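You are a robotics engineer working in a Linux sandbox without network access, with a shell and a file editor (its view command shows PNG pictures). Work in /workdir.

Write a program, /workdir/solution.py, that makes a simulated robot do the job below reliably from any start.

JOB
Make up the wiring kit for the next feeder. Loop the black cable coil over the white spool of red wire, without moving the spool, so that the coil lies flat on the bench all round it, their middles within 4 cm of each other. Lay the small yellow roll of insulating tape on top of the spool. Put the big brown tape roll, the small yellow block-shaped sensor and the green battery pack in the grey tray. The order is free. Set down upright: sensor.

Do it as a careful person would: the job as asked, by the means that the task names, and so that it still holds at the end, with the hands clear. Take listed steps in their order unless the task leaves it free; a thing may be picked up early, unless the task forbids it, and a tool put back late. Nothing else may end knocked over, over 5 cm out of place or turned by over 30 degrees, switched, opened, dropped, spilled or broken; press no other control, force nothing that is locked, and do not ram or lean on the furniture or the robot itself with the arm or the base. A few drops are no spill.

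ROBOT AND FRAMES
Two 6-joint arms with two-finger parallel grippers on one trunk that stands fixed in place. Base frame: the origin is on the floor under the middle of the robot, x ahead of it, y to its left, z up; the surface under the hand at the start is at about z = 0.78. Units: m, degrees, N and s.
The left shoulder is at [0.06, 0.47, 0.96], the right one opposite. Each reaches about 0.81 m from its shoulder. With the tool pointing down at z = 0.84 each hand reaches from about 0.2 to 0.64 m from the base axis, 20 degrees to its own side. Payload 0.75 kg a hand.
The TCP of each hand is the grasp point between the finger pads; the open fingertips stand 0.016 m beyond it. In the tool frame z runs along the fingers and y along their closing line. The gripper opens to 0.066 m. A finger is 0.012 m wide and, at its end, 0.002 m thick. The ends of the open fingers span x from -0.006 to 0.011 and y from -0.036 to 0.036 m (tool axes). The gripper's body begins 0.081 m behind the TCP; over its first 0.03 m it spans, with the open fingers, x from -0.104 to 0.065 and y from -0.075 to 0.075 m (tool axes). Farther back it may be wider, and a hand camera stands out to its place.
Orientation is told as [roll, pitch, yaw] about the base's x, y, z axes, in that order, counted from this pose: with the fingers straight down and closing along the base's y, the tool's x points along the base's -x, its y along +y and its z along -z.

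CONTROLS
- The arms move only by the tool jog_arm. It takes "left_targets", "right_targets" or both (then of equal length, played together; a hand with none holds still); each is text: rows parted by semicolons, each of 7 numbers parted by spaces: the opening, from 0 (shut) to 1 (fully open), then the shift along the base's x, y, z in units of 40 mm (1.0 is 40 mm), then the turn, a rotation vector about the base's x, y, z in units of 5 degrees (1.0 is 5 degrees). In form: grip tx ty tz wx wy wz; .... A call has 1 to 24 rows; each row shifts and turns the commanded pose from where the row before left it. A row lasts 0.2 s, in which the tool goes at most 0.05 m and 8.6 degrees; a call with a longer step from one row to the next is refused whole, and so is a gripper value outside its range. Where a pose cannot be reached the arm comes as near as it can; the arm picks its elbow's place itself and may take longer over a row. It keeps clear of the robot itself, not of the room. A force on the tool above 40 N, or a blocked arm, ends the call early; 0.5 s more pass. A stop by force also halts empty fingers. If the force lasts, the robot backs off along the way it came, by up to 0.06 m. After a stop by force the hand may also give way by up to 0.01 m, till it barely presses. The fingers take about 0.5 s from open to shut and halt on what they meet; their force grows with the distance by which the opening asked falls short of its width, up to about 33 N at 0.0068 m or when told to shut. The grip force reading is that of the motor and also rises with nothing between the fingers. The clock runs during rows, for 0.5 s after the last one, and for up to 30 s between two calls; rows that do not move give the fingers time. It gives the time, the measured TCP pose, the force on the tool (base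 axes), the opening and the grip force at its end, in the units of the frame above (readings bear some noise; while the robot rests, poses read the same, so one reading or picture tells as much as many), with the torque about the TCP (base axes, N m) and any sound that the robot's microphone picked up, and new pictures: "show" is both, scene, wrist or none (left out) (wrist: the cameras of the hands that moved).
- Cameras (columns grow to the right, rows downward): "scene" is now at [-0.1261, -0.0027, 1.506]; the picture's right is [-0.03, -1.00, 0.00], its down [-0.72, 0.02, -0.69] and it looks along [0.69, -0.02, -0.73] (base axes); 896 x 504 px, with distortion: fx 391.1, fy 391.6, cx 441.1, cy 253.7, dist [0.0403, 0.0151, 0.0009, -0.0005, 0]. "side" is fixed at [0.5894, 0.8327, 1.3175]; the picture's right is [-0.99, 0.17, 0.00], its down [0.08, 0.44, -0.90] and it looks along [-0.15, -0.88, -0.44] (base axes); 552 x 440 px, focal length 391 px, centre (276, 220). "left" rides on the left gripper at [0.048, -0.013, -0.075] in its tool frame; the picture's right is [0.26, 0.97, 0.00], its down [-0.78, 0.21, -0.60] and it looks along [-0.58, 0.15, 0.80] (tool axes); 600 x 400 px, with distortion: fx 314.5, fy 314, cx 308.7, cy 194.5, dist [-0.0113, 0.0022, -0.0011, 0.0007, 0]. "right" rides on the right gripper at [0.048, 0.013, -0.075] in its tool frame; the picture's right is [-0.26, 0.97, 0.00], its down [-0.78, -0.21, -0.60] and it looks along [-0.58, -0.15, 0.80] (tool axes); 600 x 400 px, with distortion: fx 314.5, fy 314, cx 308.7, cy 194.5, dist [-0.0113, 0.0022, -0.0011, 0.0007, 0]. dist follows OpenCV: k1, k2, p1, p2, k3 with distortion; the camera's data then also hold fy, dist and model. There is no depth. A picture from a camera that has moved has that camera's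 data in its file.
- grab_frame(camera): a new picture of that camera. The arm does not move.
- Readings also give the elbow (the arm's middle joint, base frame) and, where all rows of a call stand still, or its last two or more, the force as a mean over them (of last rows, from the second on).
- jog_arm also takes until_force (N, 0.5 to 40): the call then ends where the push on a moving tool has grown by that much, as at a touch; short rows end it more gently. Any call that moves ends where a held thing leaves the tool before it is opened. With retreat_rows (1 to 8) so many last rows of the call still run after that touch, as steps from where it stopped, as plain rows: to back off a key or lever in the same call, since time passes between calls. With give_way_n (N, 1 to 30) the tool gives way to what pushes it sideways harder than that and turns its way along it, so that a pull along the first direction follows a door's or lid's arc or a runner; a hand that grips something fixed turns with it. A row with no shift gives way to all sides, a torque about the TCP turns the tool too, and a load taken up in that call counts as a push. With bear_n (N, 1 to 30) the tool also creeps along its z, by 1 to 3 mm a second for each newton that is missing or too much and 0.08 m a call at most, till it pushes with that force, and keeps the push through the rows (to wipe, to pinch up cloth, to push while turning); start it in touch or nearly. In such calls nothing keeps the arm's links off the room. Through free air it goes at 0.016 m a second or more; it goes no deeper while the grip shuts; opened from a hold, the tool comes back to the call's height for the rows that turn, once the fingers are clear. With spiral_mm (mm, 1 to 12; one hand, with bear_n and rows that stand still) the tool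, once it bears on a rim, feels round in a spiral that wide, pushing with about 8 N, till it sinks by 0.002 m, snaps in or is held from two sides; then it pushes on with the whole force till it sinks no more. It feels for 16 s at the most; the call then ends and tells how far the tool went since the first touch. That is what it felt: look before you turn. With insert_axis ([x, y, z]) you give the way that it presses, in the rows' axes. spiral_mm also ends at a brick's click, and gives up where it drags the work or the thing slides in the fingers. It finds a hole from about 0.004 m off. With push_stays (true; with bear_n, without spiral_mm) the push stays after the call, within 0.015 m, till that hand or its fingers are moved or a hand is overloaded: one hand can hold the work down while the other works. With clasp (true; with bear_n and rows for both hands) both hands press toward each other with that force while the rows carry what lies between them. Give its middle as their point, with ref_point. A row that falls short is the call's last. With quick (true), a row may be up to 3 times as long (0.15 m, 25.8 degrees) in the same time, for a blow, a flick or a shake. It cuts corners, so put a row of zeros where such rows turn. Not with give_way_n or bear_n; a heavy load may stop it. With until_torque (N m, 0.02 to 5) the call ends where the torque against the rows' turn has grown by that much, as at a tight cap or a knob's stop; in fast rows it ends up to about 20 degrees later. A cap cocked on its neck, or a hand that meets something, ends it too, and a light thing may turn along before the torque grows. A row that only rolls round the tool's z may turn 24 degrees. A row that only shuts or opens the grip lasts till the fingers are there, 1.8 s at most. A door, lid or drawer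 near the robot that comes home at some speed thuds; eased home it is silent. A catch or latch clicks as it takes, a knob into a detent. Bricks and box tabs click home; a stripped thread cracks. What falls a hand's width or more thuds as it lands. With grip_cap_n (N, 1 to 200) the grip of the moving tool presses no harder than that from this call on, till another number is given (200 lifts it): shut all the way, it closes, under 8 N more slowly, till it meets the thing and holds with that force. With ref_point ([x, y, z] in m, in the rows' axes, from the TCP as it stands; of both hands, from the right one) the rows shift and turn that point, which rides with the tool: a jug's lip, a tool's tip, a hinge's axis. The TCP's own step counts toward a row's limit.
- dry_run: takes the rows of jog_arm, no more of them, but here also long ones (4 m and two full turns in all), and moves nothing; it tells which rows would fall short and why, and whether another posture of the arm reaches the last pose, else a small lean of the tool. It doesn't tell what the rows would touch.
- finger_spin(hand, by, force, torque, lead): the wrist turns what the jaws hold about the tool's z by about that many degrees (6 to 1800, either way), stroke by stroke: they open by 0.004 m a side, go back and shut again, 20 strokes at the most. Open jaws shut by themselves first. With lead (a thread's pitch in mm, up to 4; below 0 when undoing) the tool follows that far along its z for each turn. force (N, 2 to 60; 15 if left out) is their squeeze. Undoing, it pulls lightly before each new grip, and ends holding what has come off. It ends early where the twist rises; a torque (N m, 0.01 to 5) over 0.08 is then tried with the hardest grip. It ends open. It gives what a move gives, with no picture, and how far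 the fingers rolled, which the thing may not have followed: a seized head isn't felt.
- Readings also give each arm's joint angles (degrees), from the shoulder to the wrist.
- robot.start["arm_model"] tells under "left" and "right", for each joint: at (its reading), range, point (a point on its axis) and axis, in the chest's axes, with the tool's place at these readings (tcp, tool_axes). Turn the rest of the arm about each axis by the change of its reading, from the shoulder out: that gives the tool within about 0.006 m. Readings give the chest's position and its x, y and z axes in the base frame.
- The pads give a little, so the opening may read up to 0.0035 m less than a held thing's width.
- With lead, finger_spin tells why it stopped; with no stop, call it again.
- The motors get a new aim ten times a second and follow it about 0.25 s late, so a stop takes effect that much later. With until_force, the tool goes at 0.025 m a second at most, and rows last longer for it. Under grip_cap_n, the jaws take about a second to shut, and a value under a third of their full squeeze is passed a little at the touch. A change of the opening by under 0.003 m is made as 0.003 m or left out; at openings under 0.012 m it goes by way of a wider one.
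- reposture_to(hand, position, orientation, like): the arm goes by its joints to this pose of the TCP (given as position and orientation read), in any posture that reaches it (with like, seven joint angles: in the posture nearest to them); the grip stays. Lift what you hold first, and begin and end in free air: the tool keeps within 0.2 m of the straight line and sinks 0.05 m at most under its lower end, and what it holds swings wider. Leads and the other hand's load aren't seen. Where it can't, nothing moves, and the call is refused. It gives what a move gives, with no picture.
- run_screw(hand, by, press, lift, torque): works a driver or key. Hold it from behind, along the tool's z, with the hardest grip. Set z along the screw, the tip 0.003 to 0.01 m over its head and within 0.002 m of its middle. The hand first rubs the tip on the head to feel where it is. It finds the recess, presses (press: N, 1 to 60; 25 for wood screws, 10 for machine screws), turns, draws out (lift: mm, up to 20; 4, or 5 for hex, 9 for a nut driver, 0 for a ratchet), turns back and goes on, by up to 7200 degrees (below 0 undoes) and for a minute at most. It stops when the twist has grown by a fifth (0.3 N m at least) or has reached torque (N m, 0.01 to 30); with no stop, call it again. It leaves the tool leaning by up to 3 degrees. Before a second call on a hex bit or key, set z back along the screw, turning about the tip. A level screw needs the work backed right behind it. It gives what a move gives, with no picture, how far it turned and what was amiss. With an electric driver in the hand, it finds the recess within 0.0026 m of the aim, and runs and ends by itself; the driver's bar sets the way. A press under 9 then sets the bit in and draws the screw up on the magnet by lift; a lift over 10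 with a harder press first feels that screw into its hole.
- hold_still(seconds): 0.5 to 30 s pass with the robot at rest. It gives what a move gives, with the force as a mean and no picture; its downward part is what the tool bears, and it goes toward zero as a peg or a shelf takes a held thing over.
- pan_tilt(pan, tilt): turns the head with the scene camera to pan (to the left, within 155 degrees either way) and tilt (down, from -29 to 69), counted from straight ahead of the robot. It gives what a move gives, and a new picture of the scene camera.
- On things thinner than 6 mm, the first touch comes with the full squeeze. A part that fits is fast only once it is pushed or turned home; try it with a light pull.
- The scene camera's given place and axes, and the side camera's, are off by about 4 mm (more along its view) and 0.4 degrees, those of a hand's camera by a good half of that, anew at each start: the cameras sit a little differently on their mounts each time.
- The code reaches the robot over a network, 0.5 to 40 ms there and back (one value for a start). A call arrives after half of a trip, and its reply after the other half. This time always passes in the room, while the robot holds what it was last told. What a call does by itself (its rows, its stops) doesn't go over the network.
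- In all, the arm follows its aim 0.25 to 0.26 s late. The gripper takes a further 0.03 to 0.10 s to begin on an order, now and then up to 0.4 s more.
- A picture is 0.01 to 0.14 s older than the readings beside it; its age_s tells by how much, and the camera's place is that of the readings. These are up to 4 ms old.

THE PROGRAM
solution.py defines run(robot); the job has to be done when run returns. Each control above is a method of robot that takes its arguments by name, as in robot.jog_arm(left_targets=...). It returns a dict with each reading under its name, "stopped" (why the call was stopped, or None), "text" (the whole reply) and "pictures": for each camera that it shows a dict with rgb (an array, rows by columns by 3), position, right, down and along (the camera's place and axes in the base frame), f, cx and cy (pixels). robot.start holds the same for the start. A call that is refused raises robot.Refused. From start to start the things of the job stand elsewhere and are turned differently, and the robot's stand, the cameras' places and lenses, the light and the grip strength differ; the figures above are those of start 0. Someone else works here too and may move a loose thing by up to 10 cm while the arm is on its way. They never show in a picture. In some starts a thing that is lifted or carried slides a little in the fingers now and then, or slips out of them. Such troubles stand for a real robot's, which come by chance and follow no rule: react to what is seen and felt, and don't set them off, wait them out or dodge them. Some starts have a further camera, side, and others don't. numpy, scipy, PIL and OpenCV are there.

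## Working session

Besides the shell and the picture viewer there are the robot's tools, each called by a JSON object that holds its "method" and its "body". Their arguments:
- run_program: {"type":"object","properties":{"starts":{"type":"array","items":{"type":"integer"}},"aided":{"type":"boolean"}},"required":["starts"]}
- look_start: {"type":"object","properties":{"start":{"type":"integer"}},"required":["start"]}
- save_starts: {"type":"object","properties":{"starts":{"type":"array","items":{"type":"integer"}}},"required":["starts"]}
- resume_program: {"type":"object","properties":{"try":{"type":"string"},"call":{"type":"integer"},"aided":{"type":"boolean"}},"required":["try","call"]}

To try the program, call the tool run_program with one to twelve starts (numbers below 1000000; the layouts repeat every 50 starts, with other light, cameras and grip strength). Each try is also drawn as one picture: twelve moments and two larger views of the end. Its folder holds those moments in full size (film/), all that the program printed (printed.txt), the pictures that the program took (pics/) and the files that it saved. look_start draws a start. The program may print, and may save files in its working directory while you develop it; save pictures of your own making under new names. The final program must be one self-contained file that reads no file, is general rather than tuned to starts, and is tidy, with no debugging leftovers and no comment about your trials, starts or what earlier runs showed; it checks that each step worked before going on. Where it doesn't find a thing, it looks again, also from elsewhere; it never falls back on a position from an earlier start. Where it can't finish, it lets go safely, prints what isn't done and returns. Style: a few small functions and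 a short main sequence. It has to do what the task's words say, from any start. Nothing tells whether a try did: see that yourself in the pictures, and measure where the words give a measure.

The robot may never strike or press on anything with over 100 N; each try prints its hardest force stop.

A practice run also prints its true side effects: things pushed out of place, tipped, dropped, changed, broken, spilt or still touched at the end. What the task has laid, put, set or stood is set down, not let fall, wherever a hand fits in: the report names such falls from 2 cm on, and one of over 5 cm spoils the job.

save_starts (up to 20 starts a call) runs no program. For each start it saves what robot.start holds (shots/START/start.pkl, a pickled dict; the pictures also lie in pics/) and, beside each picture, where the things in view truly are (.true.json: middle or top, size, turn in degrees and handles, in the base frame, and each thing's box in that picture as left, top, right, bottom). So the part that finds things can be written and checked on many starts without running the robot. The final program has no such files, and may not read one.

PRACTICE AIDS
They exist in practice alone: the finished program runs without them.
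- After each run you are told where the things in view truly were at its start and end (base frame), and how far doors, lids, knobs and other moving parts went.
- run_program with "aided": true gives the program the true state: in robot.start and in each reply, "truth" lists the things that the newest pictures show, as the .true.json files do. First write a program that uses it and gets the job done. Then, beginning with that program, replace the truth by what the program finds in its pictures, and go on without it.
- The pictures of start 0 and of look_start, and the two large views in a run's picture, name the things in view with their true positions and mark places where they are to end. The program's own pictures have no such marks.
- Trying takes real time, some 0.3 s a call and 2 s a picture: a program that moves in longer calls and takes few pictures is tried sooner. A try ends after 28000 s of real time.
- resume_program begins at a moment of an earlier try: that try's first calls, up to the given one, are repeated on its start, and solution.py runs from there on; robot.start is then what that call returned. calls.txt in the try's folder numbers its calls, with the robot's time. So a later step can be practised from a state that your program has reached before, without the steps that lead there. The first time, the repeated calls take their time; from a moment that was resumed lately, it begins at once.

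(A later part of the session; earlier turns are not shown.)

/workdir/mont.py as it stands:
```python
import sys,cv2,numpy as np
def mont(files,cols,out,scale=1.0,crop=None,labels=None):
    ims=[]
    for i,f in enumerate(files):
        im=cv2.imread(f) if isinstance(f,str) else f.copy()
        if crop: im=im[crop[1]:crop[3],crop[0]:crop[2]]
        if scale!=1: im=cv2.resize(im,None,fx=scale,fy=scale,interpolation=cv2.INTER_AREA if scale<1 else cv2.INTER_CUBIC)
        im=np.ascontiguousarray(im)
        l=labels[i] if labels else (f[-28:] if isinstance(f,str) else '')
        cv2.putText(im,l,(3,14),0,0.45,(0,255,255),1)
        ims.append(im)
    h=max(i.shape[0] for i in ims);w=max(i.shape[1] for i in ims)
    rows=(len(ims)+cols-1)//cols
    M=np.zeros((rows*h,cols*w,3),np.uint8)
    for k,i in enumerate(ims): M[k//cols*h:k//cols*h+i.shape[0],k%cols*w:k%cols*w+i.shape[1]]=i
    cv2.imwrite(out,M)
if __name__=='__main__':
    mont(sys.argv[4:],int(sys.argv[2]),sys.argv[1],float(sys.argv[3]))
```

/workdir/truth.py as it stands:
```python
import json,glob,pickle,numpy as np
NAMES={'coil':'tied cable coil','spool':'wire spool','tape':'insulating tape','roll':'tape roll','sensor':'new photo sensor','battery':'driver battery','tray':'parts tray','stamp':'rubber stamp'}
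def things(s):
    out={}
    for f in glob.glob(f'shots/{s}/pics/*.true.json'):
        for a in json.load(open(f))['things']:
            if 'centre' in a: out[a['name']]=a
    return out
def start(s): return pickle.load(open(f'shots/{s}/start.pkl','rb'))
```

View /workdir/v/a.png

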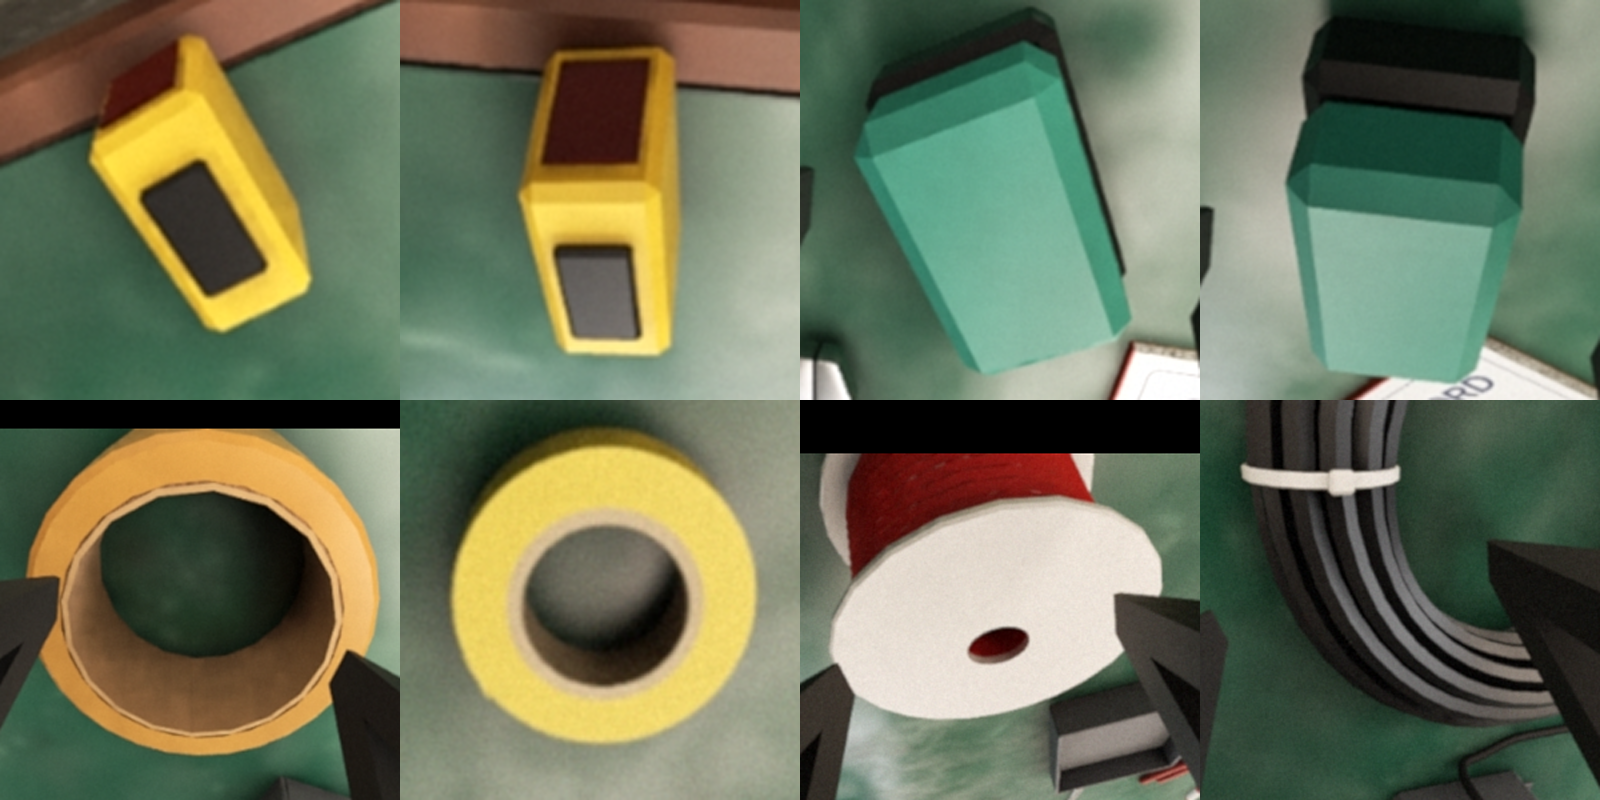

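```bash
cd /workdir; python3 - <<'E'
from truth import *
import cv2
from mont import mont
ims=[];lab=[]
for cam in ('left','right'):
  for s in range(0,12):
    p=start(s)['pictures'][cam]
    im=(255*(p['rgb'][60:240,150:450,::-1]/255)**.6).astype('uint8').copy()
    for x in range(0,300,50): cv2.line(im,(x,0),(x,180),(255,0,0),1)
    for y in range(40,180,50): cv2.line(im,(0,y),(300,y),(255,0,0),1)
    ims.append(im);lab.append(f'{s} {p["f"]} {p["cx"]} {p["cy"]}')
mont(ims,6,'v/a.png',labels=lab)
print({(start(s)['pictures']['left']['f'],start(s)['pictures']['right']['f'],start(s)['pictures']['right']['cx']) for s in range(40)})
E
```

```text
{(314.5, 314.5, 308.7)}
```

View /workdir/v/a.png

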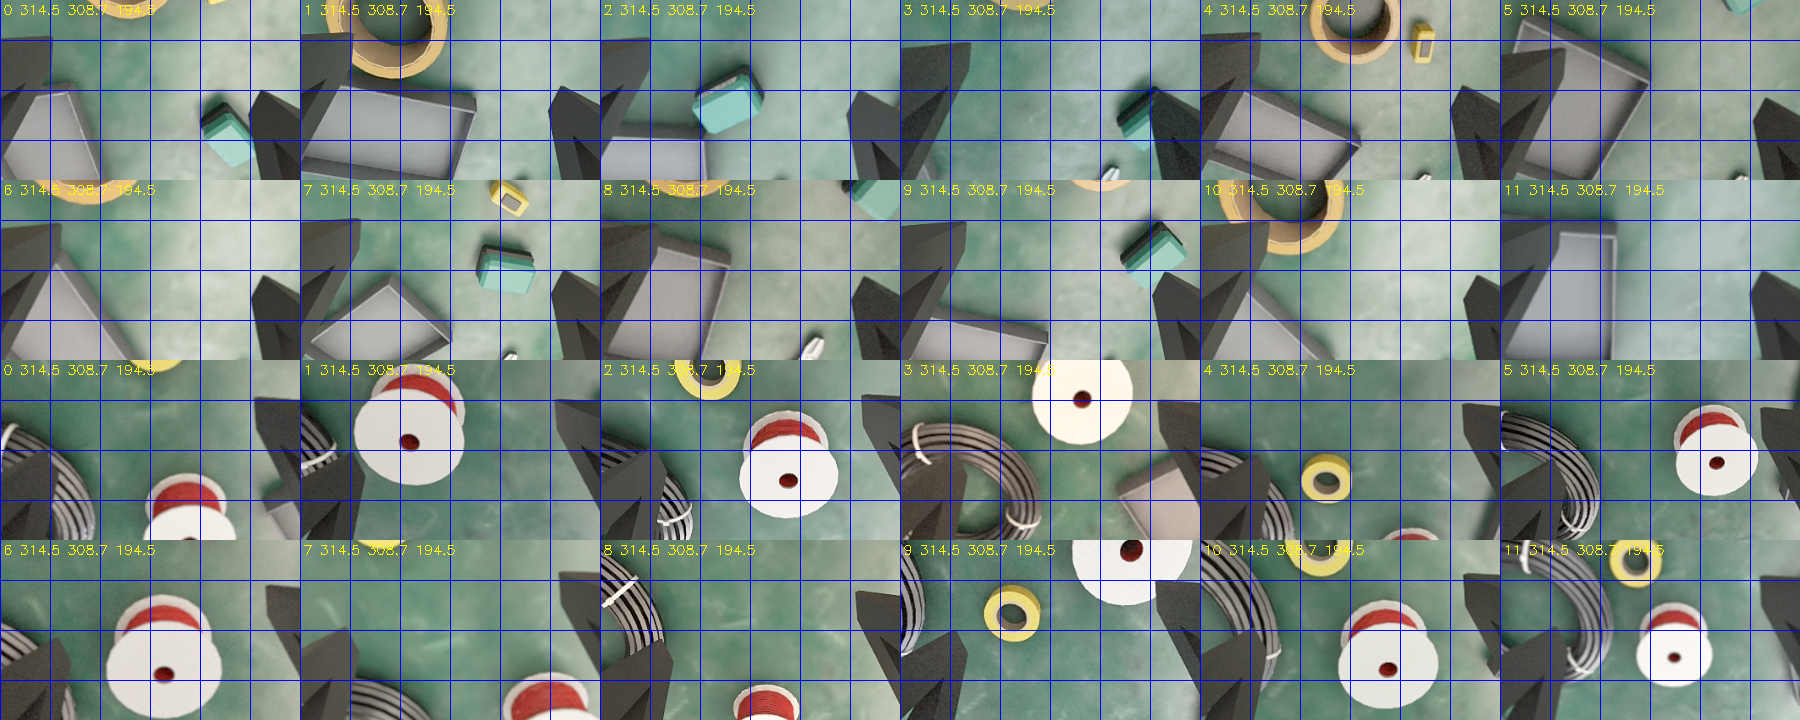

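```bash
cd /workdir; cat > src/a_geometry.py <<'E'
"""Makes up the wiring kit: roll, sensor and battery into the tray, tape onto the spool, coil round it.

Things are found by fitting their known shapes to the pictures: first in the head camera, then in
the hand's camera, which guides the fingers. A pose is a 4 x 4 matrix in the base frame; a thing's
pose has its origin in the middle of its foot. Lengths are in metres, angles in degrees.
"""
import itertools

import cv2
import numpy as np
from scipy.spatial.transform import Rotation

BENCH = 0.78
UP = np.array([0.0, 0.0, 1.0])


class Setback(Exception):
    """A step did not work out; it can be tried again from a fresh look."""


# ---------------------------------------------------------------- poses

def rigid(position=(0, 0, 0), rotation=np.eye(3)):
    """Pose(s) from position(s) and rotation matrix(es)."""
    position, rotation = np.asarray(position, float), np.asarray(rotation, float)
    pose = np.zeros(np.broadcast_shapes(position.shape[:-1], rotation.shape[:-2]) + (4, 4))
    pose[..., :3, :3], pose[..., :3, 3], pose[..., 3, 3] = rotation, position, 1
    return pose


def turn(axes, *angles):
    """Rotation matrix(es) for turns about the given moving axes, such as 'ZY'."""
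    angles = np.stack(np.broadcast_arrays(*angles), -1).astype(float)
    flat = Rotation.from_euler(axes, angles.reshape(-1, len(axes)), degrees=True).as_matrix()
    return flat.reshape(angles.shape[:-1] + (3, 3))


def standing(x, y, z, yaw=0.0):
    return rigid(np.stack(np.broadcast_arrays(x, y, z), -1), turn("Z", yaw))


def inverse(pose):
    return np.linalg.inv(pose)


def apply(pose, points):
    return points @ np.swapaxes(pose[..., :3, :3], -1, -2) + pose[..., None, :3, 3]


def shifted(pose, offset):
    return rigid(pose[..., :3, 3] + offset, pose[..., :3, :3])


def step_between(start, end):
    """Shift and rotation vector (radians) that lead from one pose to another."""
    return np.r_[end[:3, 3] - start[:3, 3], Rotation.from_matrix(end[:3, :3] @ start[:3, :3].T).as_rotvec()]


def stepped(pose, step):
    return rigid(pose[:3, 3] + step[:3], Rotation.from_rotvec(step[3:]).as_matrix() @ pose[:3, :3])


def bearing(vector):
    return np.degrees(np.arctan2(vector[..., 1], vector[..., 0]))


def yaw_of(pose):
    return bearing(pose[..., :3, 0])


def tilt_of(pose):
    return np.degrees(np.arccos(np.clip(pose[..., 2, 2], -1, 1)))


def apart(first, second):
    """Distance between two poses as seen from above."""
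    return np.linalg.norm(first[..., :2, 3] - second[..., :2, 3], axis=-1)


def wrapped(angle, period=360):
    return (angle + period / 2) % period - period / 2


def unit(vectors):
    return vectors / (np.linalg.norm(vectors, axis=-1, keepdims=True) + 1e-12)


E
cat > src/b_shapes.py <<'E'
# ---------------------------------------------------------------- shapes

YELLOW, BROWN, TEAL, RED, WHITE, GREY, BLACK, ANY = range(8)
NOTHING = -1


class Shape:
    """A solid built of parts; a part is a list of (outline, colour of the band up to the next one)."""

    def __init__(self, *parts):
        quads, colours, edges = [], [], []
        for part in parts:
            loops = [loop for loop, _ in part]
            first, count, bands = len(quads), len(loops[0]), len(loops) - 1
            for band, side in itertools.product(range(bands), range(count)):
                low, high, after = loops[band], loops[band + 1], (side + 1) % count
                quads.append([low[side], low[after], high[after], high[side]])
                colours.append(part[band][1])
                face = first + band * count + side
                edges.append((low[side], low[after], face, first + (band - 1) % bands * count + side))
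                edges.append((high[side], low[side], face, first + band * count + (side - 1) % count))
        quads = np.array(quads)
        self.corners = np.unique(quads.reshape(-1, 3).round(5), axis=0)
        self.colours = np.array(colours)
        self.normals = unit(np.cross(quads[:, 2] - quads[:, 0], quads[:, 3] - quads[:, 1]))
        self.levels = np.sum(self.normals * quads[:, 0], -1)
        self.fences = unit(np.cross(self.normals[:, None], np.roll(quads, -1, 1) - quads))
        self.fence_levels = np.sum(self.fences * quads, -1)
        self.sample_edges(edges, np.ptp(self.corners, axis=0).max() / 16)

    def sample_edges(self, edges, spacing):
        points, tangents, lengths, faces = [], [], [], []
        for start, end, *pair in edges:
            length = np.linalg.norm(end - start)
            if length > 1e-5 and abs(self.normals[pair[0]] @ self.normals[pair[1]]) < 0.9999 \
                    and np.abs(self.normals[pair]).max(1).min() > 0.1:
                count = int(np.ceil(length / spacing))
                points += [start + (end - start) * (k + 0.5) / count for k in range(count)]
                tangents += [(end - start) / length] * count
                lengths += [length / count] * count
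                faces += [pair] * count
        self.points, self.tangents, self.lengths, self.faces = map(np.array, (points, tangents, lengths, faces))

    def hits(self, eye, points):
        """For the rays from eye through points: where they enter each face (1 at the point), else inf."""
        facing = self.normals @ eye > self.levels + 1e-9
        rays, fences = points - eye, self.fences[facing]
        with np.errstate(divide="ignore", invalid="ignore"):
            way = (self.levels[facing] - self.normals[facing] @ eye) / (rays @ self.normals[facing].T)
            gain = (rays @ fences.reshape(-1, 3).T).reshape(len(rays), -1, 4)
            inside = np.all(fences @ eye - self.fence_levels[facing] + way[..., None] * gain > -1e-7, -1)
        return np.where(inside & (way > 0), way, np.inf), self.colours[facing]


def circle(radius, z, count=32):
    angles = np.arange(count) * 2 * np.pi / count
    return np.c_[radius * np.cos(angles), radius * np.sin(angles), np.full(count, z)]


def oblong(x, y, z, bevel=0.0):
    a, b = x - bevel, y - bevel
    return np.c_[[x, x, a, -a, -x, -x, -a, a], [-b, b, y, y, b, -b, -y, -y], np.full(8, z)]


def turned(*profile):
    """A round part from (radius, z, colour) points that go out, up and in again."""
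    return [(circle(radius, z), colour) for radius, z, colour in profile + profile[:1]]


def block(x, y, bottom, top, bevel, colour):
    """A bevelled box with half-sides x and y."""
    loops = [oblong(0, 0, bottom), oblong(x - bevel, y - bevel, bottom), oblong(x, y, bottom + bevel, bevel),
             oblong(x, y, top - bevel, bevel), oblong(x - bevel, y - bevel, top), oblong(0, 0, top)]
    return [(loop, colour) for loop in loops]


COIL_MIDDLE, COIL_TUBE = 0.091, 0.0245
SHAPES = {
    "sensor": Shape(block(0.02, 0.01, 0, 0.034, 0.002, YELLOW), block(0.01, 0.006, 0.034, 0.035, 0, ANY)),
    "battery": Shape(block(0.035, 0.0225, 0, 0.022, 0.004, BLACK), block(0.033, 0.0205, 0.02, 0.048, 0.004, TEAL)),
    "roll": Shape(turned((0.038, 0, BROWN), (0.05, 0, BROWN), (0.05, 0.048, BROWN), (0.038, 0.048, BROWN))),
    "tape": Shape(turned((0.016, 0, ANY), (0.019, 0, YELLOW), (0.031, 0, YELLOW), (0.031, 0.019, YELLOW),
                         (0.019, 0.019, ANY), (0.016, 0.019, ANY))),
    "spool": Shape(turned((0.008, 0, WHITE), (0.05, 0, WHITE), (0.05, 0.003, WHITE), (0.042, 0.003, RED),
                          (0.042, 0.061, WHITE), (0.05, 0.061, WHITE), (0.05, 0.064, WHITE), (0.008, 0.064, ANY))),
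    "coil": Shape(turned(*[(COIL_MIDDLE + COIL_TUBE * np.sin(a), 0.025 - COIL_TUBE * np.cos(a), BLACK)
                           for a in np.arange(16) * np.pi / 8])),
    "tray": Shape([(oblong(*size), GREY) for size in [(0, 0, 0), (0.1, 0.07, 0), (0.1, 0.07, 0.03),
                                                      (0.097, 0.067, 0.03), (0.097, 0.067, 0.004), (0, 0, 0.004)]]),
}
SYMMETRY = {"sensor": 180, "battery": 180, "tray": 180}


E
cat > src/c_vision.py <<'E'
# ---------------------------------------------------------------- seeing

def ramp(value, low, high):
    """0 at low, 1 at high."""
    return np.clip((value - low) / (high - low), 0, 1)


def colour_maps(image):
    """How well each pixel goes with each of the colours, from 0 to 1."""
    hue, saturation, value = cv2.split(cv2.cvtColor(image, cv2.COLOR_RGB2HSV))
    red, green, blue = cv2.split(image)
    greenness = (2 * green - red - blue) / (2 * green + red + blue + 0.08)
    vivid = ramp(saturation, 0.2, 0.4) * ramp(value, 0.06, 0.14)
    neutral = ramp(greenness, 0.075, 0.025) * ramp(saturation * value, 0.24, 0.14)
    return np.stack([
        vivid * ramp(hue, 34, 43) * ramp(hue, 80, 66),
        vivid * ramp(hue, 12, 20) * ramp(hue, 52, 43),
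        ramp(greenness, 0.02, 0.06) * ramp(hue, 125, 148) * ramp(hue, 205, 185),
        vivid * ramp(np.abs(wrapped(hue)), 22, 12),
        ramp(saturation, 0.36, 0.2) * ramp(value, 0.3, 0.55) * ramp(greenness, 0.07, 0.03),
        neutral * ramp(value, 0.9, 0.7),
        neutral * ramp(value, 0.75, 0.35),
        np.ones_like(hue)]).astype(np.float32)


class View:
    """One picture with its lens distortion taken out, and what of the robot is in the way in it."""

    def __init__(self, picture, camera=None, robot_parts=()):
        axes = np.column_stack([picture[key] for key in ("right", "down", "along")])
        self.camera = rigid(picture["position"], Rotation.from_matrix(axes).as_matrix()) if camera is None else camera
        self.eye = self.camera[:3, 3]
        self.focal = np.array([picture["f"], picture.get("fy", picture["f"])])
        self.centre = np.array([picture["cx"], picture["cy"]])
        lens = np.array([[self.focal[0], 0, self.centre[0]], [0, self.focal[1], self.centre[1]], [0, 0, 1]])
        rgb = np.asarray(picture["rgb"], np.float32) / 255
        rgb = cv2.undistort(rgb, lens, np.asarray(picture.get("dist", np.zeros(5)), float))
        self.image = cv2.GaussianBlur(rgb, (0, 0), 0.7)
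        self.colours = colour_maps(self.image)
        self.clear = np.zeros(rgb.shape[:2], np.uint8)
        self.clear[3:-3, 3:-3] = 1
        for corners in robot_parts:
            hull = cv2.convexHull(self.project(corners).astype(np.int32))
            cv2.fillConvexPoly(self.clear, hull, 0)

    def project(self, points):
        local = (points - self.eye) @ self.camera[:3, :3]
        return self.centre + self.focal * local[..., :2] / np.maximum(local[..., 2:], 0.005)

    def nearest(self, pixels):
        height, width = self.clear.shape
        return np.clip(pixels[..., 1] + 0.5, 0, height - 1).astype(int), np.clip(pixels[..., 0] + 0.5, 0, width - 1).astype(int)

    def pixels_per_metre(self, pose):
        return self.focal[0] / max((pose[:3, 3] - self.eye) @ self.camera[:3, 2], 0.05)


class Outline:
    """The edge points of a shape that a view should show, with the colours on their two sides."""

    def __init__(self, view, shape, pose, others=()):
        eye = apply(inverse(pose), view.eye[None])[0]
        facing = (shape.normals @ eye > shape.levels)[shape.faces]
        normals, colours = shape.normals[shape.faces], shape.colours[shape.faces]
        border = facing[:, 0] != facing[:, 1]
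        crease = facing.all(1) & ((np.sum(normals[:, 0] * normals[:, 1], -1) < 0.8) | (colours[:, 0] != colours[:, 1]))
        chosen = np.flatnonzero(border | crease)
        side = np.where(facing[chosen, 0] & ~(crease[chosen] & (colours[chosen, 0] == ANY)), 0, 1)
        inward = np.cross(normals[chosen, side], shape.tangents[chosen]) * (1 - 2 * side)[:, None]
        points = apply(pose, shape.points[chosen])
        pixels = view.project(points)
        along = view.project(points + shape.tangents[chosen] @ pose[:3, :3].T * 1e-4) - pixels
        across = unit(along)[:, ::-1] * [1, -1]
        across *= np.sign(np.sum(across * (pixels - view.project(points + inward @ pose[:3, :3].T * 1e-4)), -1))[:, None]
        weight = np.linalg.norm(along, axis=-1) * 1e4 * shape.lengths[chosen]
        beyond = points + (across @ view.camera[:3, :2].T) * 0.0004
        seen, behind = self.look_past(view, beyond, [(shape, pose), *others])
        outer = np.where(crease[chosen], colours[chosen, 1 - side], behind)
        inner = colours[chosen, side]
        seen &= (inner != ANY) | (outer == NOTHING)
        self.whole = weight[seen].sum() + 1e-9
        self.points, self.pixels, self.across = points[seen], pixels[seen], across[seen]
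        self.inner, self.outer, self.weight = inner[seen], outer[seen], weight[seen]
        self.weight *= np.where((self.inner == self.outer) | (self.inner == ANY), 0.35, 1)
        self.whole = self.weight.sum() + 1e-9

    @staticmethod
    def look_past(view, points, things):
        """Which points are in sight, and the colour of what lies behind each."""
        first, colour = np.full(len(points), np.inf), np.full(len(points), NOTHING)
        for shape, pose in things:
            local = inverse(pose)
            way, colours = shape.hits(apply(local, view.eye[None])[0], apply(local, points))
            if way.size:
                closer = way.min(1) < first
                first, colour = np.where(closer, way.min(1), first), np.where(closer, colours[way.argmin(1)], colour)
        return (first - 1) * np.linalg.norm(points - view.eye, axis=-1) > -0.0025, colour

    def agreement(self, view, pixels, reach):
        """For candidate places (points x n x 2) of the edges: do the colours on both sides fit, and is the view free?"""
        inside = view.nearest(pixels - self.across[:, None] * reach)
        outside = view.nearest(pixels + self.across[:, None] * reach)
        inner, outer = self.inner[:, None], self.outer[:, None]
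        telling = np.where((inner == TEAL) | (inner == ANY), 0, 0.8)
        beyond = np.where(outer == NOTHING, 1 - telling * view.colours[(inner, *outside)], view.colours[(outer, *outside)])
        change = np.linalg.norm(view.image[inside] - view.image[outside], axis=-1) / \
            (0.15 + (view.image[inside] + view.image[outside]).mean(-1))
        free = view.clear[inside] * view.clear[outside]
        return view.colours[(inner, *inside)] * beyond, change, free


def nearest_edges(view, outline, span):
    """How far along its normal each outline point finds its edge in the picture, and how surely."""
    offsets = np.arange(-span - 1, span + 1.1, 0.5)
    pixels = outline.pixels[:, None] + outline.across[:, None] * offsets[:, None]
    sideways = outline.across[:, None, ::-1] * [1, -1]
    profile = sum(cv2.remap(view.image, (pixels + k * sideways).astype(np.float32), None, cv2.INTER_LINEAR)
                  for k in (-1.5, 0, 1.5)) / 3
    slope = np.linalg.norm(np.gradient(profile, 0.5, axis=1), axis=-1) / (0.15 + 2 * profile.mean(-1))
    peak = np.zeros_like(slope, bool)
    peak[:, 1:-1] = (slope[:, 1:-1] >= slope[:, :-2]) & (slope[:, 1:-1] > slope[:, 2:])
    fits, _, free = outline.agreement(view, pixels, 2.0)
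    strength = peak * fits * free * slope**2 / (slope**2 + 0.03**2)
    best = np.argmax(strength * np.exp(-0.5 * (offsets / span)**2), 1).clip(1, len(offsets) - 2)
    rows = np.arange(len(best))
    before, at, after = (slope[rows, best + k] for k in (-1, 0, 1))
    fine = np.clip(0.25 * (before - after) / np.minimum(before - 2 * at + after, -1e-9), -0.25, 0.25)
    return offsets[best] + fine, strength[rows, best], free[:, len(offsets) // 2]


def pixel_slopes(view, outline, origin):
    """How the edge points move along their normals with a shift and a turn about origin."""
    local = (outline.points - view.eye) @ view.camera[:3, :3]
    scaled = outline.across * view.focal / local[:, 2:]
    slope = np.c_[scaled, -np.sum(scaled * local[:, :2], -1) / local[:, 2]] @ view.camera[:3, :3].T
    return np.c_[slope, np.cross(outline.points - origin, slope)]


class Sighting:
    """A fitted pose; match is the share of its visible edges that were found, shown the share in sight."""

    def __init__(self, pose, match=0.0, shown=0.0, information=None):
        self.pose, self.match, self.shown, self.information = pose, match, shown, information


def spread(level, height, tilt, yaw):
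    """Information matrix of a pose that is known within these standard deviations."""
    return np.diag(1 / np.r_[level, level, height, np.radians([tilt, tilt, yaw])]**2)


def fit(view, shape, pose, information, others=(), spans=(5, 4, 3, 2, 2), prior=None):
    """Draws the shape's outline onto the edges in the picture, held toward the prior pose."""
    prior = pose if prior is None else prior
    for span in spans:
        outline = Outline(view, shape, pose, others)
        if len(outline.points) < 6:
            return Sighting(pose)
        offset, strength, free = nearest_edges(view, outline, span)
        slopes = pixel_slopes(view, outline, pose[:3, 3])
        weight = strength * outline.weight * min(0.12, 30 / ((outline.weight * free).sum() + 1e-9))
        step, pull = np.zeros(6), information @ step_between(pose, prior)
        for scale in (0.7 * span, 0.5 * span, 0.4 * span):
            robust = weight / (1 + ((offset - slopes @ step) / scale)**2)**2
            learnt = slopes.T @ (slopes * robust[:, None])
            step = np.linalg.solve(learnt + information, slopes.T @ (offset * robust) + pull)
        pose = stepped(pose, step)
    found = strength / (1 + ((offset - slopes @ step) / 1.5)**4)
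    visible = (outline.weight * free).sum()
    return Sighting(pose, (found * outline.weight).sum() / (visible + 1e-9), visible / outline.whole, learnt)


def search(view, shape, pose, radius, yaws, others=(), count=3):
    """The poses within radius of the given one, and turned by one of the yaws, that suit the picture best."""
    scale = view.pixels_per_metre(pose)
    pitch = max(1.5 / scale, radius / 16, 0.002)
    steps = np.arange(-int(radius / pitch), int(radius / pitch) + 1) * pitch
    shifts = np.array([(x, y, 0) for x in steps for y in steps])
    found = []
    for yaw in yaws:
        candidate = rigid(pose[:3, 3], turn("Z", yaw) @ pose[:3, :3])
        outline = Outline(view, shape, candidate, others)
        pixels = view.project(outline.points[:, None] + shifts)
        fits, change, free = outline.agreement(view, pixels, max(1.5, 0.9 * pitch * scale))
        score = outline.weight @ (fits * free * change / (change + 0.12)) / (outline.weight @ free + 0.25 * outline.whole)
        grid = score.reshape(len(steps), -1).astype(np.float32)
        peaks = np.flatnonzero(grid == cv2.dilate(grid, np.ones((5, 5))))
        found += [(score[k], shifted(candidate, shifts[k])) for k in peaks[np.argsort(-score[peaks])[:count]]]
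    return [pose for _, pose in sorted(found, key=lambda entry: -entry[0])[:count]]


E
cat > dev.py <<'E'
import glob,pickle,json,time,cv2,numpy as np
exec(''.join(open(f).read() for f in sorted(glob.glob('/workdir/src/[a-y]_*.py'))))
from truth import *
from mont import mont
def tpose(a): return standing(a['centre'][0],a['centre'][1],a['foot_top_z'][0],a['yaw'])
def draw(view,items,size=300,others=(),crop=True,gamma=.8):
    """items: list of (shape,pose,colour)"""
    px=np.vstack([view.project(apply(p,s.corners)) for s,p,_ in items]).clip([0,0],view.clear.shape[::-1])
    c=(px.min(0)+px.max(0))/2; h=np.ptp(px,axis=0).max()*.6+4
    k=size/2/h; W=(size,size)
    if not crop: k=size/view.clear.shape[1]; W=(size,int(view.clear.shape[0]*k)); o=np.zeros(2)
    else: o=size/2-k*c
    M=np.array([[k,0,o[0]],[0,k,o[1]]])
    im=view.image[:,:,::-1].clip(0,1)**gamma; im=im.copy(); im[view.clear==0]+=np.float32([.15,0,.15])
    im=(cv2.warpAffine(im,M,W,flags=cv2.INTER_CUBIC).clip(0,1)*255).astype('uint8')
    for s,p,col in items:
        ol=Outline(view,s,p,others)
        for q in ol.pixels: cv2.circle(im,tuple(((q*k+o)*8).clip(-1e5,1e5).astype(int)),8,col,-1,cv2.LINE_AA,3)
    return im
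E
cat > t1.py <<'E'
from dev import *
ims=[];lab=[]
for run,idx in (('005_start6',[(5,'sensor'),(9,'sensor'),(13,'battery'),(17,'battery'),(21,'roll'),(25,'roll'),(63,'tape'),(70,'spool'),(76,'spool'),(82,'coil'),(27,'tray'),(32,'tray')]),):
    log=pickle.load(open(f'runs/{run}/log.pkl','rb')); T=things(int(run.split('start')[1]))
    for i,n in idx:
        v=View(list(log[i][2]['pictures'].values())[0]); p=tpose(T[NAMES[n]]); t=time.time()
        c=search(v,SHAPES[n],p,.04,[-8,0,8] if n in SYMMETRY else [0]); t1=time.time()
        fs=[fit(v,SHAPES[n],q,spread(.02,.01,4,10),spans=(10,8,6,4,3,2,2)) for q in c]
        f=max(fs,key=lambda f:f.match); d=step_between(p,f.pose)
        print(i,n,np.round(d[:3]*1000,1),np.round(np.degrees(d[3:]),1),[round(float(f.match),2) for f in fs],round(f.shown,2),round(t1-t,2),round(time.time()-t1,2))
        ims.append(draw(v,[(SHAPES[n],f.pose,(0,0,255))],400));lab.append(f'{i}')
mont(ims,4,'v/a.png',labels=lab)
E
python3 t1.py
```

```text
5 sensor [0.1 1.6 0.9] [-0.   0.6  1.7] [0.61, 0.61, 0.61] 1.0 0.14 0.04
9 sensor [ 2.6  3.  -0.1] [-0.5  0.2  1.6] [0.57, 0.58, 0.27] 1.0 0.12 0.04
13 battery [ 1.9  0.1 -1.2] [-1.  -1.   2.1] [0.29, 0.31, 0.31] 1.0 0.16 0.05
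17 battery [0.3 2.6 0.4] [-1.9  1.   1.2] [0.51, 0.5, 0.5] 1.0 0.17 0.06
21 roll [1.  1.9 0.4] [0.9 1.3 0.2] [0.73, 0.03, 0.03] 0.91 0.05 0.06
25 roll [2.6 2.6 1.3] [-0.4  1.4 -3. ] [0.6, 0.14, 0.08] 0.82 0.05 0.07
63 tape [4.7 0.9 0.3] [-0.7 -2.4  0.8] [0.8, 0.08, 0.07] 1.0 0.04 0.04
70 spool [ 6.9 -3.   0. ] [-2.7 -2.  -1.6] [0.57, 0.09, 0.07] 0.64 0.05 0.11
76 spool [-0.5  4.1  0.1] [-2.6 -2.2  2.5] [0.58, 0.09, 0.09] 0.66 0.12 0.15
82 coil [ 0.5 -3.8  1.8] [-4.5  0.3  2.7] [0.36, 0.15, 0.14] 0.64 0.03 0.06
27 tray [ 0.9  1.6 -1.1] [-1.1  1.2  1.8] [0.65, 0.65, 0.44] 0.56 0.11 0.04
32 tray [1.  1.7 0.1] [-0.7  1.   2. ] [0.55, 0.55, 0.34] 0.52 0.13 0.04
```

View /workdir/v/a.png

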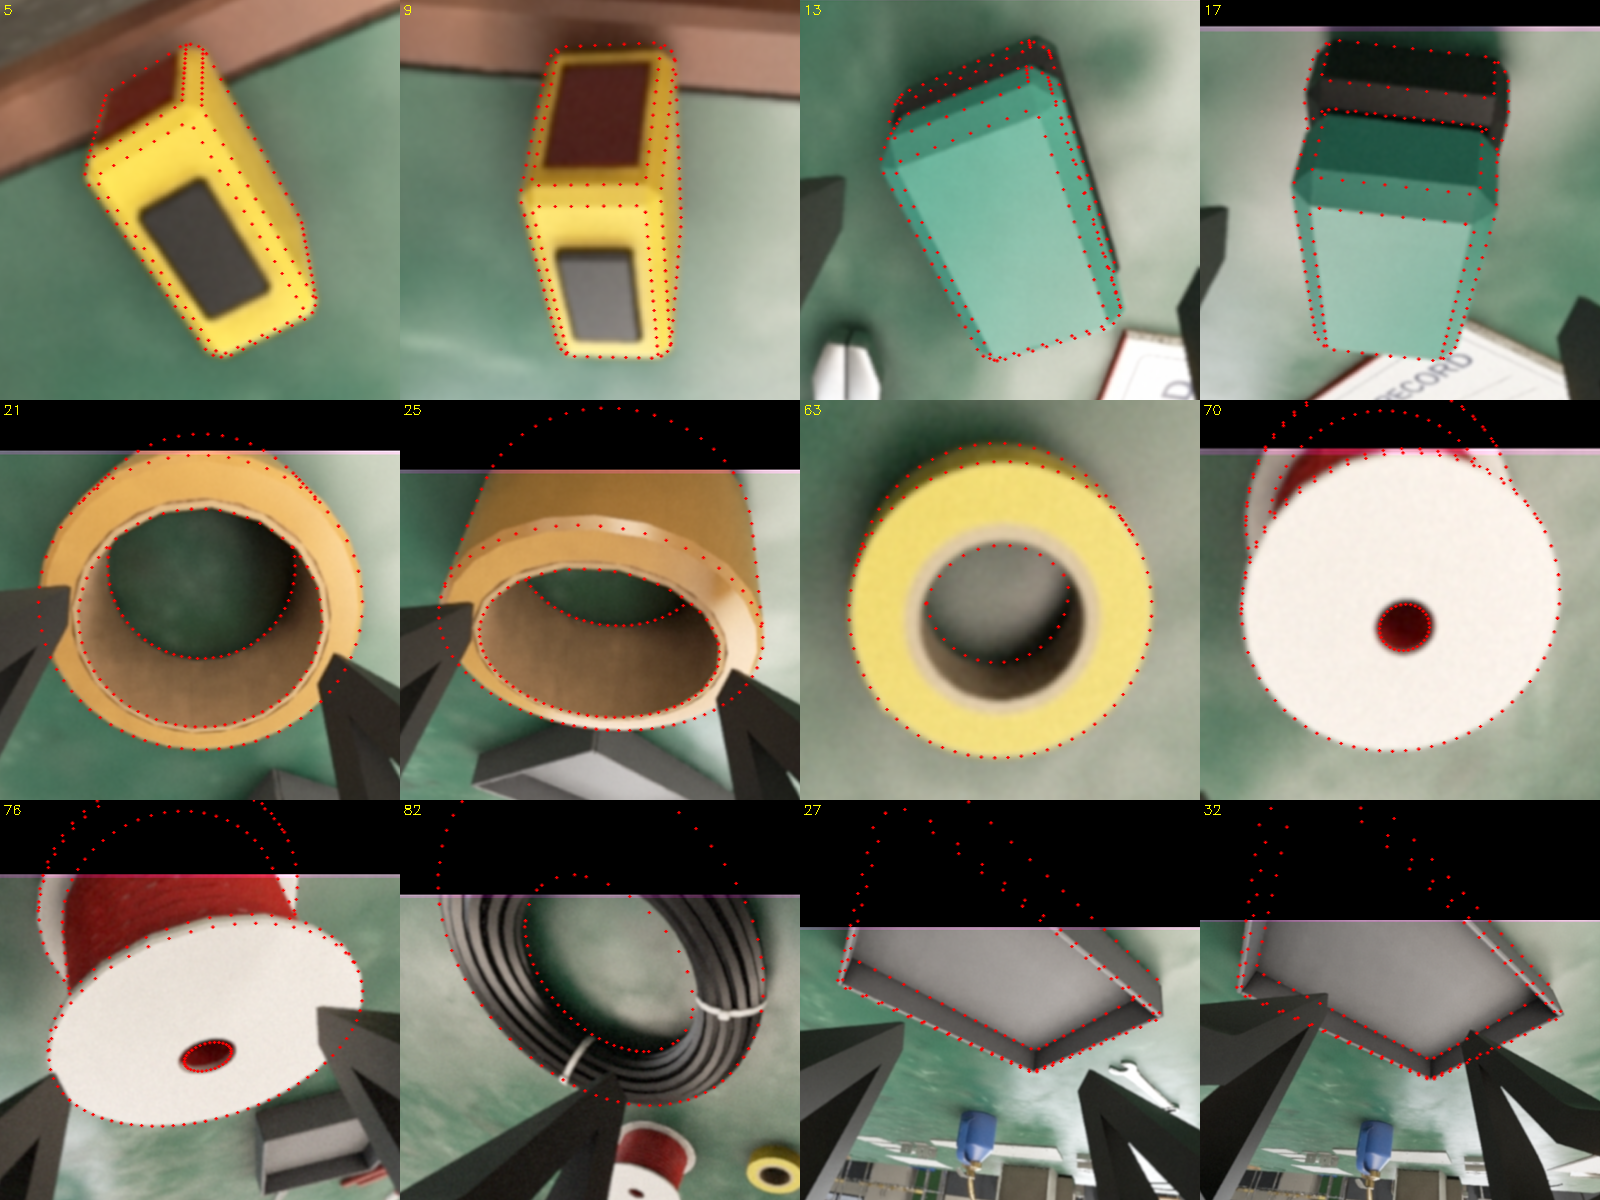

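```bash
cd /workdir; cat > t2.py <<'E'
from dev import *
import sys
RN={v:k for k,v in NAMES.items()}
def mk(n,p):
    p={k:v/1000 for k,v in p.items()}; g=lambda k:p[k]
    if n=='sensor': return Shape(block(g('x'),g('y'),0,g('h'),g('b'),YELLOW))
    if n=='battery': return Shape(block(0.035,g('y0'),0,g('h0'),g('b0'),BLACK),block(g('x'),g('y'),g('z'),0.048,g('b'),TEAL))
    if n=='roll': return Shape(turned((g('ri'),0,BROWN),(g('r')-g('b'),0,BROWN),(g('r'),g('b'),BROWN),(g('r'),g('h')-g('b'),BROWN),(g('r')-g('b'),g('h'),BROWN),(g('ri'),g('h'),BROWN)))
    if n=='tape': return Shape(turned((g('ri'),0,ANY),(g('rc'),0,YELLOW),(g('r'),0,YELLOW),(g('r'),g('h'),YELLOW),(g('rc'),g('h'),ANY),(g('ri'),g('h'),ANY)))
    if n=='spool': return Shape(turned((g('ri'),0,WHITE),(g('r'),0,WHITE),(g('r'),g('t'),WHITE),(g('w'),g('t'),RED),(g('w'),.064-g('t'),WHITE),(g('r'),.064-g('t'),WHITE),(g('r'),.064,WHITE),(g('ri'),.064,ANY)))
    if n=='coil': return Shape(turned(*[(g('R')+g('a')*np.sin(a),g('z')-g('c')*np.cos(a),BLACK) for a in np.arange(16)*np.pi/8]))
    if n=='tray': return Shape([(oblong(*s),GREY) for s in [(0,0,0),(.1,.07,0),(.1,.07,.03),(.1-g('t'),.07-g('t'),.03),(.1-g('t'),.07-g('t'),g('f')),(0,0,g('f'))]])
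P=dict(sensor=dict(x=20,y=10,h=34,b=2),battery=dict(y0=22.5,h0=22,b0=4,x=33,y=20.5,z=20,b=4),roll=dict(ri=38,r=50,b=2,h=48),tape=dict(ri=16,rc=19,r=31,h=19),spool=dict(ri=8,r=50,t=3,w=42),coil=dict(R=91,a=23.5,c=23.5,z=25),tray=dict(t=3,f=4))
data={n:[] for n in P}
for run in ('005_start1','005_start6','005_start22'):
    log=pickle.load(open(f'runs/{run}/log.pkl','rb')); T=things(int(run.split('start')[1]))
    for i,(tag,h,r,c) in enumerate(log):
        if tag in RN and r['pictures']:
            n=RN[tag]; v=View(r['pictures'][h]); a=[t for t in r['truth'] if t['name']==tag and 'centre' in t]; p=tpose(a[0] if a else T[tag])
            fs=[fit(v,SHAPES[n],q,spread(.02,.01,4,10),spans=(10,8,6,4,3,2,2)) for q in search(v,SHAPES[n],p,.03,[0],count=2)]
            f=max(fs,key=lambda f:f.match)
            if f.match>.25 and f.shown>.3:
                tcp=np.array(r[h+'_position']); E=p@inverse(f.pose)
                if n not in SYMMETRY:
                    w=np.cross(f.pose[:3,2],UP); Rw=Rotation.from_rotvec(w).as_matrix(); E=rigid(p[:3,3]-Rw@f.pose[:3,3],Rw)
                e=apply(E,tcp[None])[0]-tcp; w=Rotation.from_matrix(E[:3,:3]).as_rotvec(degrees=True)
                az=bearing(tcp-[.06,.47 if h=='left' else -.47,0]); Z=turn('Z',-az)
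                data[n].append((v,f.pose,p))
                if len(sys.argv)<2 and i%2: print(run[4:],i,n,'true-read (out,side,up) mm',np.round(Z@e*1000).astype(int),'deg',np.round(Z@w,1),np.round(r[h+'_joint angles'][4:]).astype(int),round(f.match,2))
if len(sys.argv)>1:
  for n in P:
    def score(p):
        s=mk(n,p); tot=0
        for v,q,tp in data[n]:
            f=fit(v,s,q,spread(.02,.004,4,10),spans=(2,2),prior=rigid([*q[:2,3],.781]))if n not in SYMMETRY else fit(v,s,q,spread(.02,.01,4,10),spans=(2,2))
            ol=Outline(v,s,f.pose); o,st,fr=nearest_edges(v,ol,3); tot+=(st*ol.weight*np.exp(-.5*(o/.8)**2)).sum()/(ol.weight*fr).sum()
        return tot/len(data[n])
    p=dict(P[n]); best=score(p); b0=best
    for st in (1,.5,.25):
        for rep in range(2):
            for k in p:
                for sg in (1,-1):
                    q=dict(p); q[k]+=sg*st; sc=score(q)
                    if sc>best+.001: best,p=sc,q; break
    print(n,len(data[n]),round(b0,3),round(best,3),p,flush=True)
E
python3 t2.py; python3 t2.py dims
```

```text
start1 3 sensor true-read (out,side,up) mm [ 9 -2 -4] deg [ 1.7 -0.5 -1.6] [ 1 70 -1] 0.76
start1 5 sensor true-read (out,side,up) mm [ 7 -2 -2] deg [ 1.  -0.2 -2. ] [ 1 46 -2] 0.75
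start1 7 sensor true-read (out,side,up) mm [ 9 -1  6] deg [-0.1  0.5 -2.6] [-24  54  62] 0.6
start1 9 sensor true-read (out,side,up) mm [ 6 -8  1] deg [ 0.8  0.7 -2. ] [-42  23  76] 0.39
start1 11 battery true-read (out,side,up) mm [ 4 -3  2] deg [ 2.5 -0.7 -1.4] [ 1 72 -1] 0.39
start1 13 battery true-read (out,side,up) mm [5 1 1] deg [-0.5  0.3 -1.9] [ 1 49 -2] 0.41
start1 15 battery true-read (out,side,up) mm [ 1 -9  1] deg [ 3.3 -2.2 -1.5] [-23  61  64] 0.52
start1 17 battery true-read (out,side,up) mm [ 2 -8 -1] deg [ 3.3 -2.7 -2. ] [-36  28  71] 0.59
start1 19 roll true-read (out,side,up) mm [ 5 -3 -3] deg [ 1.8 -1.1  0. ] [ 1 82  0] 0.92
start1 21 roll true-read (out,side,up) mm [ 4 -3 -3] deg [ 1.8 -1.5  0. ] [ 1 66 -1] 0.71
start1 23 roll true-read (out,side,up) mm [ 4 -9  0] deg [ 2.1 -1.6  0. ] [-19  47  45] 0.82
start1 25 roll true-read (out,side,up) mm [ 4 -8 -1] deg [ 1.9 -1.3  0. ] [-23  32  49] 0.54
start1 27 tray true-read (out,side,up) mm [ 3 -3  1] deg [ 1.7 -1.4 -2. ] [ 3 25 -3] 0.63
start1 29 tray true-read (out,side,up) mm [-1 -2  2] deg [ 1.3 -1.  -2. ] [ 4 18 -4] 0.46
start1 31 tray true-read (out,side,up) mm [ 3 -2  0] deg [ 1.6 -1.3 -1.7] [ 1 54 -2] 0.79
start1 33 tray true-read (out,side,up) mm [ 5 -2 -1] deg [ 1.4 -0.6 -1.5] [ 2 44 -2] 0.34
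start1 63 tape true-read (out,side,up) mm [ 4  0 -1] deg [-2.4  0.   0. ] [ 1 56 -1] 0.86
start1 67 tape true-read (out,side,up) mm [-2  7 -3] deg [-1.7  1.8  0. ] [ 34  31 -67] 0.85
start1 71 spool true-read (out,side,up) mm [0 5 1] deg [-2.5 -1.   0. ] [ 1 49 -1] 0.64
start1 75 spool true-read (out,side,up) mm [ 0 10  1] deg [-1.  -0.8  0. ] [ 2 25 -2] 0.7
start1 79 coil true-read (out,side,up) mm [ 5 -2  9] deg [-1.2 -0.   0. ] [-3 46 96] 0.55
start6 3 sensor true-read (out,side,up) mm [ 6 11  2] deg [-4.5  1.8 -2.4] [ 1 69 -1] 0.67
start6 5 sensor true-read (out,side,up) mm [ 0 -2 -1] deg [ 0.5 -0.6 -1.6] [ 1 46 -1] 0.61
start6 7 sensor true-read (out,side,up) mm [ 2 -3 -1] deg [ 0.5  0.  -1.5] [-24  55  64] 0.56
start6 9 sensor true-read (out,side,up) mm [ 0 -4  0] deg [ 0.6  0.1 -1.5] [-43  24  78] 0.58
start6 11 battery true-read (out,side,up) mm [ 1 -2  0] deg [ 0.6 -0.2 -1.6] [ 1 82  0] 0.36
start6 13 battery true-read (out,side,up) mm [-1 -1  1] deg [ 0.6  0.6 -1.9] [ 1 65  0] 0.3
start6 15 battery true-read (out,side,up) mm [-3 -6 -2] deg [ 1.5 -1.4 -1.4] [-19  47  46] 0.55
start6 17 battery true-read (out,side,up) mm [-2 -5 -1] deg [ 1.9 -0.9 -1.2] [-24  32  50] 0.5
start6 19 roll true-read (out,side,up) mm [-3 -4  1] deg [ 0.7 -1.4  0. ] [ 0 77  0] 0.86
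start6 21 roll true-read (out,side,up) mm [-2 -2 -1] deg [ 0.2 -1.6  0. ] [ 1 60 -1] 0.73
start6 23 roll true-read (out,side,up) mm [-2 -8  0] deg [ 1.1 -0.9  0. ] [-21  46  49] 0.79
start6 25 roll true-read (out,side,up) mm [-1 -5 -2] deg [ 1.2 -0.8  0. ] [-28  29  55] 0.6
start6 27 tray true-read (out,side,up) mm [-1 -3  0] deg [ 1.6 -0.5 -1.8] [ 1 28 -1] 0.65
start6 29 tray true-read (out,side,up) mm [-2  0  1] deg [ 1.1  0.2 -2. ] [ 1 24 -1] 0.41
start6 31 tray true-read (out,side,up) mm [-1 -2  0] deg [ 1.  -0.4 -2. ] [ 1 60  0] 0.75
start6 33 tray true-read (out,side,up) mm [-2 -2 -1] deg [ 1.  -1.  -1.9] [ 1 52  0] 0.45
start6 63 tape true-read (out,side,up) mm [-2 -1  0] deg [2.4 0.7 0. ] [ 1 72 -1] 0.79
start6 71 spool true-read (out,side,up) mm [-4 -5  0] deg [ 3.2 -0.7  0. ] [ 2 56 -1] 0.53
start6 75 spool true-read (out,side,up) mm [-3 -9  0] deg [ 3.5 -0.1  0. ] [ 3 30 -3] 0.61
start6 79 coil true-read (out,side,up) mm [-1 -3  3] deg [2.6 1.2 0. ] [-2 43 94] 0.37
start6 83 coil true-read (out,side,up) mm [  1 -15   3] deg [3.6 0.8 0. ] [  2  46 -94] 0.32
start22 3 sensor true-read (out,side,up) mm [-4 -4 -3] deg [-3.2 -0.6  2.7] [ 1 69 -1] 0.62
start22 5 sensor true-read (out,side,up) mm [-2  0  0] deg [-2.5  0.3  4.1] [ 1 47 -1] 0.64
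start22 7 sensor true-read (out,side,up) mm [-18  -5  -7] deg [-0.9 -1.9  2.8] [-24  51  60] 0.51
start22 9 sensor true-read (out,side,up) mm [-11   5  -3] deg [ 0.7 -2.4  4.8] [-39  24  72] 0.47
start22 11 battery true-read (out,side,up) mm [  3 -16  -3] deg [-0.3  0.2  3.2] [ 1 74 -2] 0.39
start22 13 battery true-read (out,side,up) mm [ 7 -3  2] deg [-4.   5.4  5. ] [ 1 50 -2] 0.44
start22 15 battery true-read (out,side,up) mm [ 4  8 -3] deg [ 1.  -2.4  2.5] [-23  64  64] 0.47
start22 17 battery true-read (out,side,up) mm [16 27 -1] deg [-2.9 -1.2  3. ] [-34  30  70] 0.49
start22 19 roll true-read (out,side,up) mm [-5 -2  3] deg [-3.4 -0.6  0. ] [ 1 78  0] 0.86
start22 21 roll true-read (out,side,up) mm [-3  2  3] deg [-3.4 -0.4  0. ] [ 1 60 -1] 0.74
start22 23 roll true-read (out,side,up) mm [-11   5  -2] deg [-2.5  0.1  0. ] [-20  47  48] 0.82
start22 25 roll true-read (out,side,up) mm [-8 11 -2] deg [-2.   0.1  0. ] [-27  29  54] 0.64
start22 27 tray true-read (out,side,up) mm [-5  3  5] deg [-2.7  0.8  3.3] [ 1 35 -1] 0.71
start22 29 tray true-read (out,side,up) mm [-21 -19   2] deg [ 1.1 -1.3  4.4] [ 2 33 -2] 0.28
start22 31 tray true-read (out,side,up) mm [-3  2  3] deg [-3.6  0.4  1.7] [ 1 71  0] 0.79
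start22 61 tape true-read (out,side,up) mm [3 3 2] deg [2.  1.8 0. ] [ 1 74 -1] 0.87
start22 63 tape true-read (out,side,up) mm [0 0 3] deg [2.4 0.8 0. ] [ 1 57 -1] 0.82
start22 65 tape true-read (out,side,up) mm [ 3 -1  6] deg [1.7 0.9 0. ] [ 24  42 -53] 0.9
start22 67 tape true-read (out,side,up) mm [ 2 -4  5] deg [1.7 0.5 0. ] [ 34  27 -61] 0.91
start22 69 spool true-read (out,side,up) mm [-2  0  3] deg [2.6 0.1 0. ] [ 1 64 -1] 0.67
start22 71 spool true-read (out,side,up) mm [-1 -2  4] deg [2.4 0.2 0. ] [ 1 51 -1] 0.5
start22 73 spool true-read (out,side,up) mm [-2 -5  4] deg [2.6 0.5 0. ] [ 2 37 -2] 0.61
start22 75 spool true-read (out,side,up) mm [-2 -7  4] deg [2.4 0.4 0. ] [ 2 25 -3] 0.58
start22 77 coil true-read (out,side,up) mm [ 0 -4  8] deg [3.7 1.2 0. ] [-2 54 94] 0.43
start22 79 coil true-read (out,side,up) mm [-2 -6  5] deg [ 3.1 -0.7  0. ] [-2 34 94] 0.42
sensor 18 0.561 0.573 {'x': 19.75, 'y': 10, 'h': 32.5, 'b': 2}
battery 18 0.41 0.619 {'y0': 19.5, 'h0': 19.75, 'b0': 6.5, 'x': 33.75, 'y': 21.5, 'z': 20, 'b': 5.25}
roll 18 0.506 0.624 {'ri': 37.5, 'r': 50.5, 'b': 2, 'h': 48}
tape 15 0.699 0.804 {'ri': 17, 'rc': 19, 'r': 31, 'h': 19}
spool 18 0.184 0.3 {'ri': 9, 'r': 49.5, 't': 3, 'w': 44.5}
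coil 12 0.259 0.299 {'R': 90, 'a': 23.25, 'c': 22.5, 'z': 27}
tray 17 0.489 0.504 {'t': 3.25, 'f': 3.75}
```

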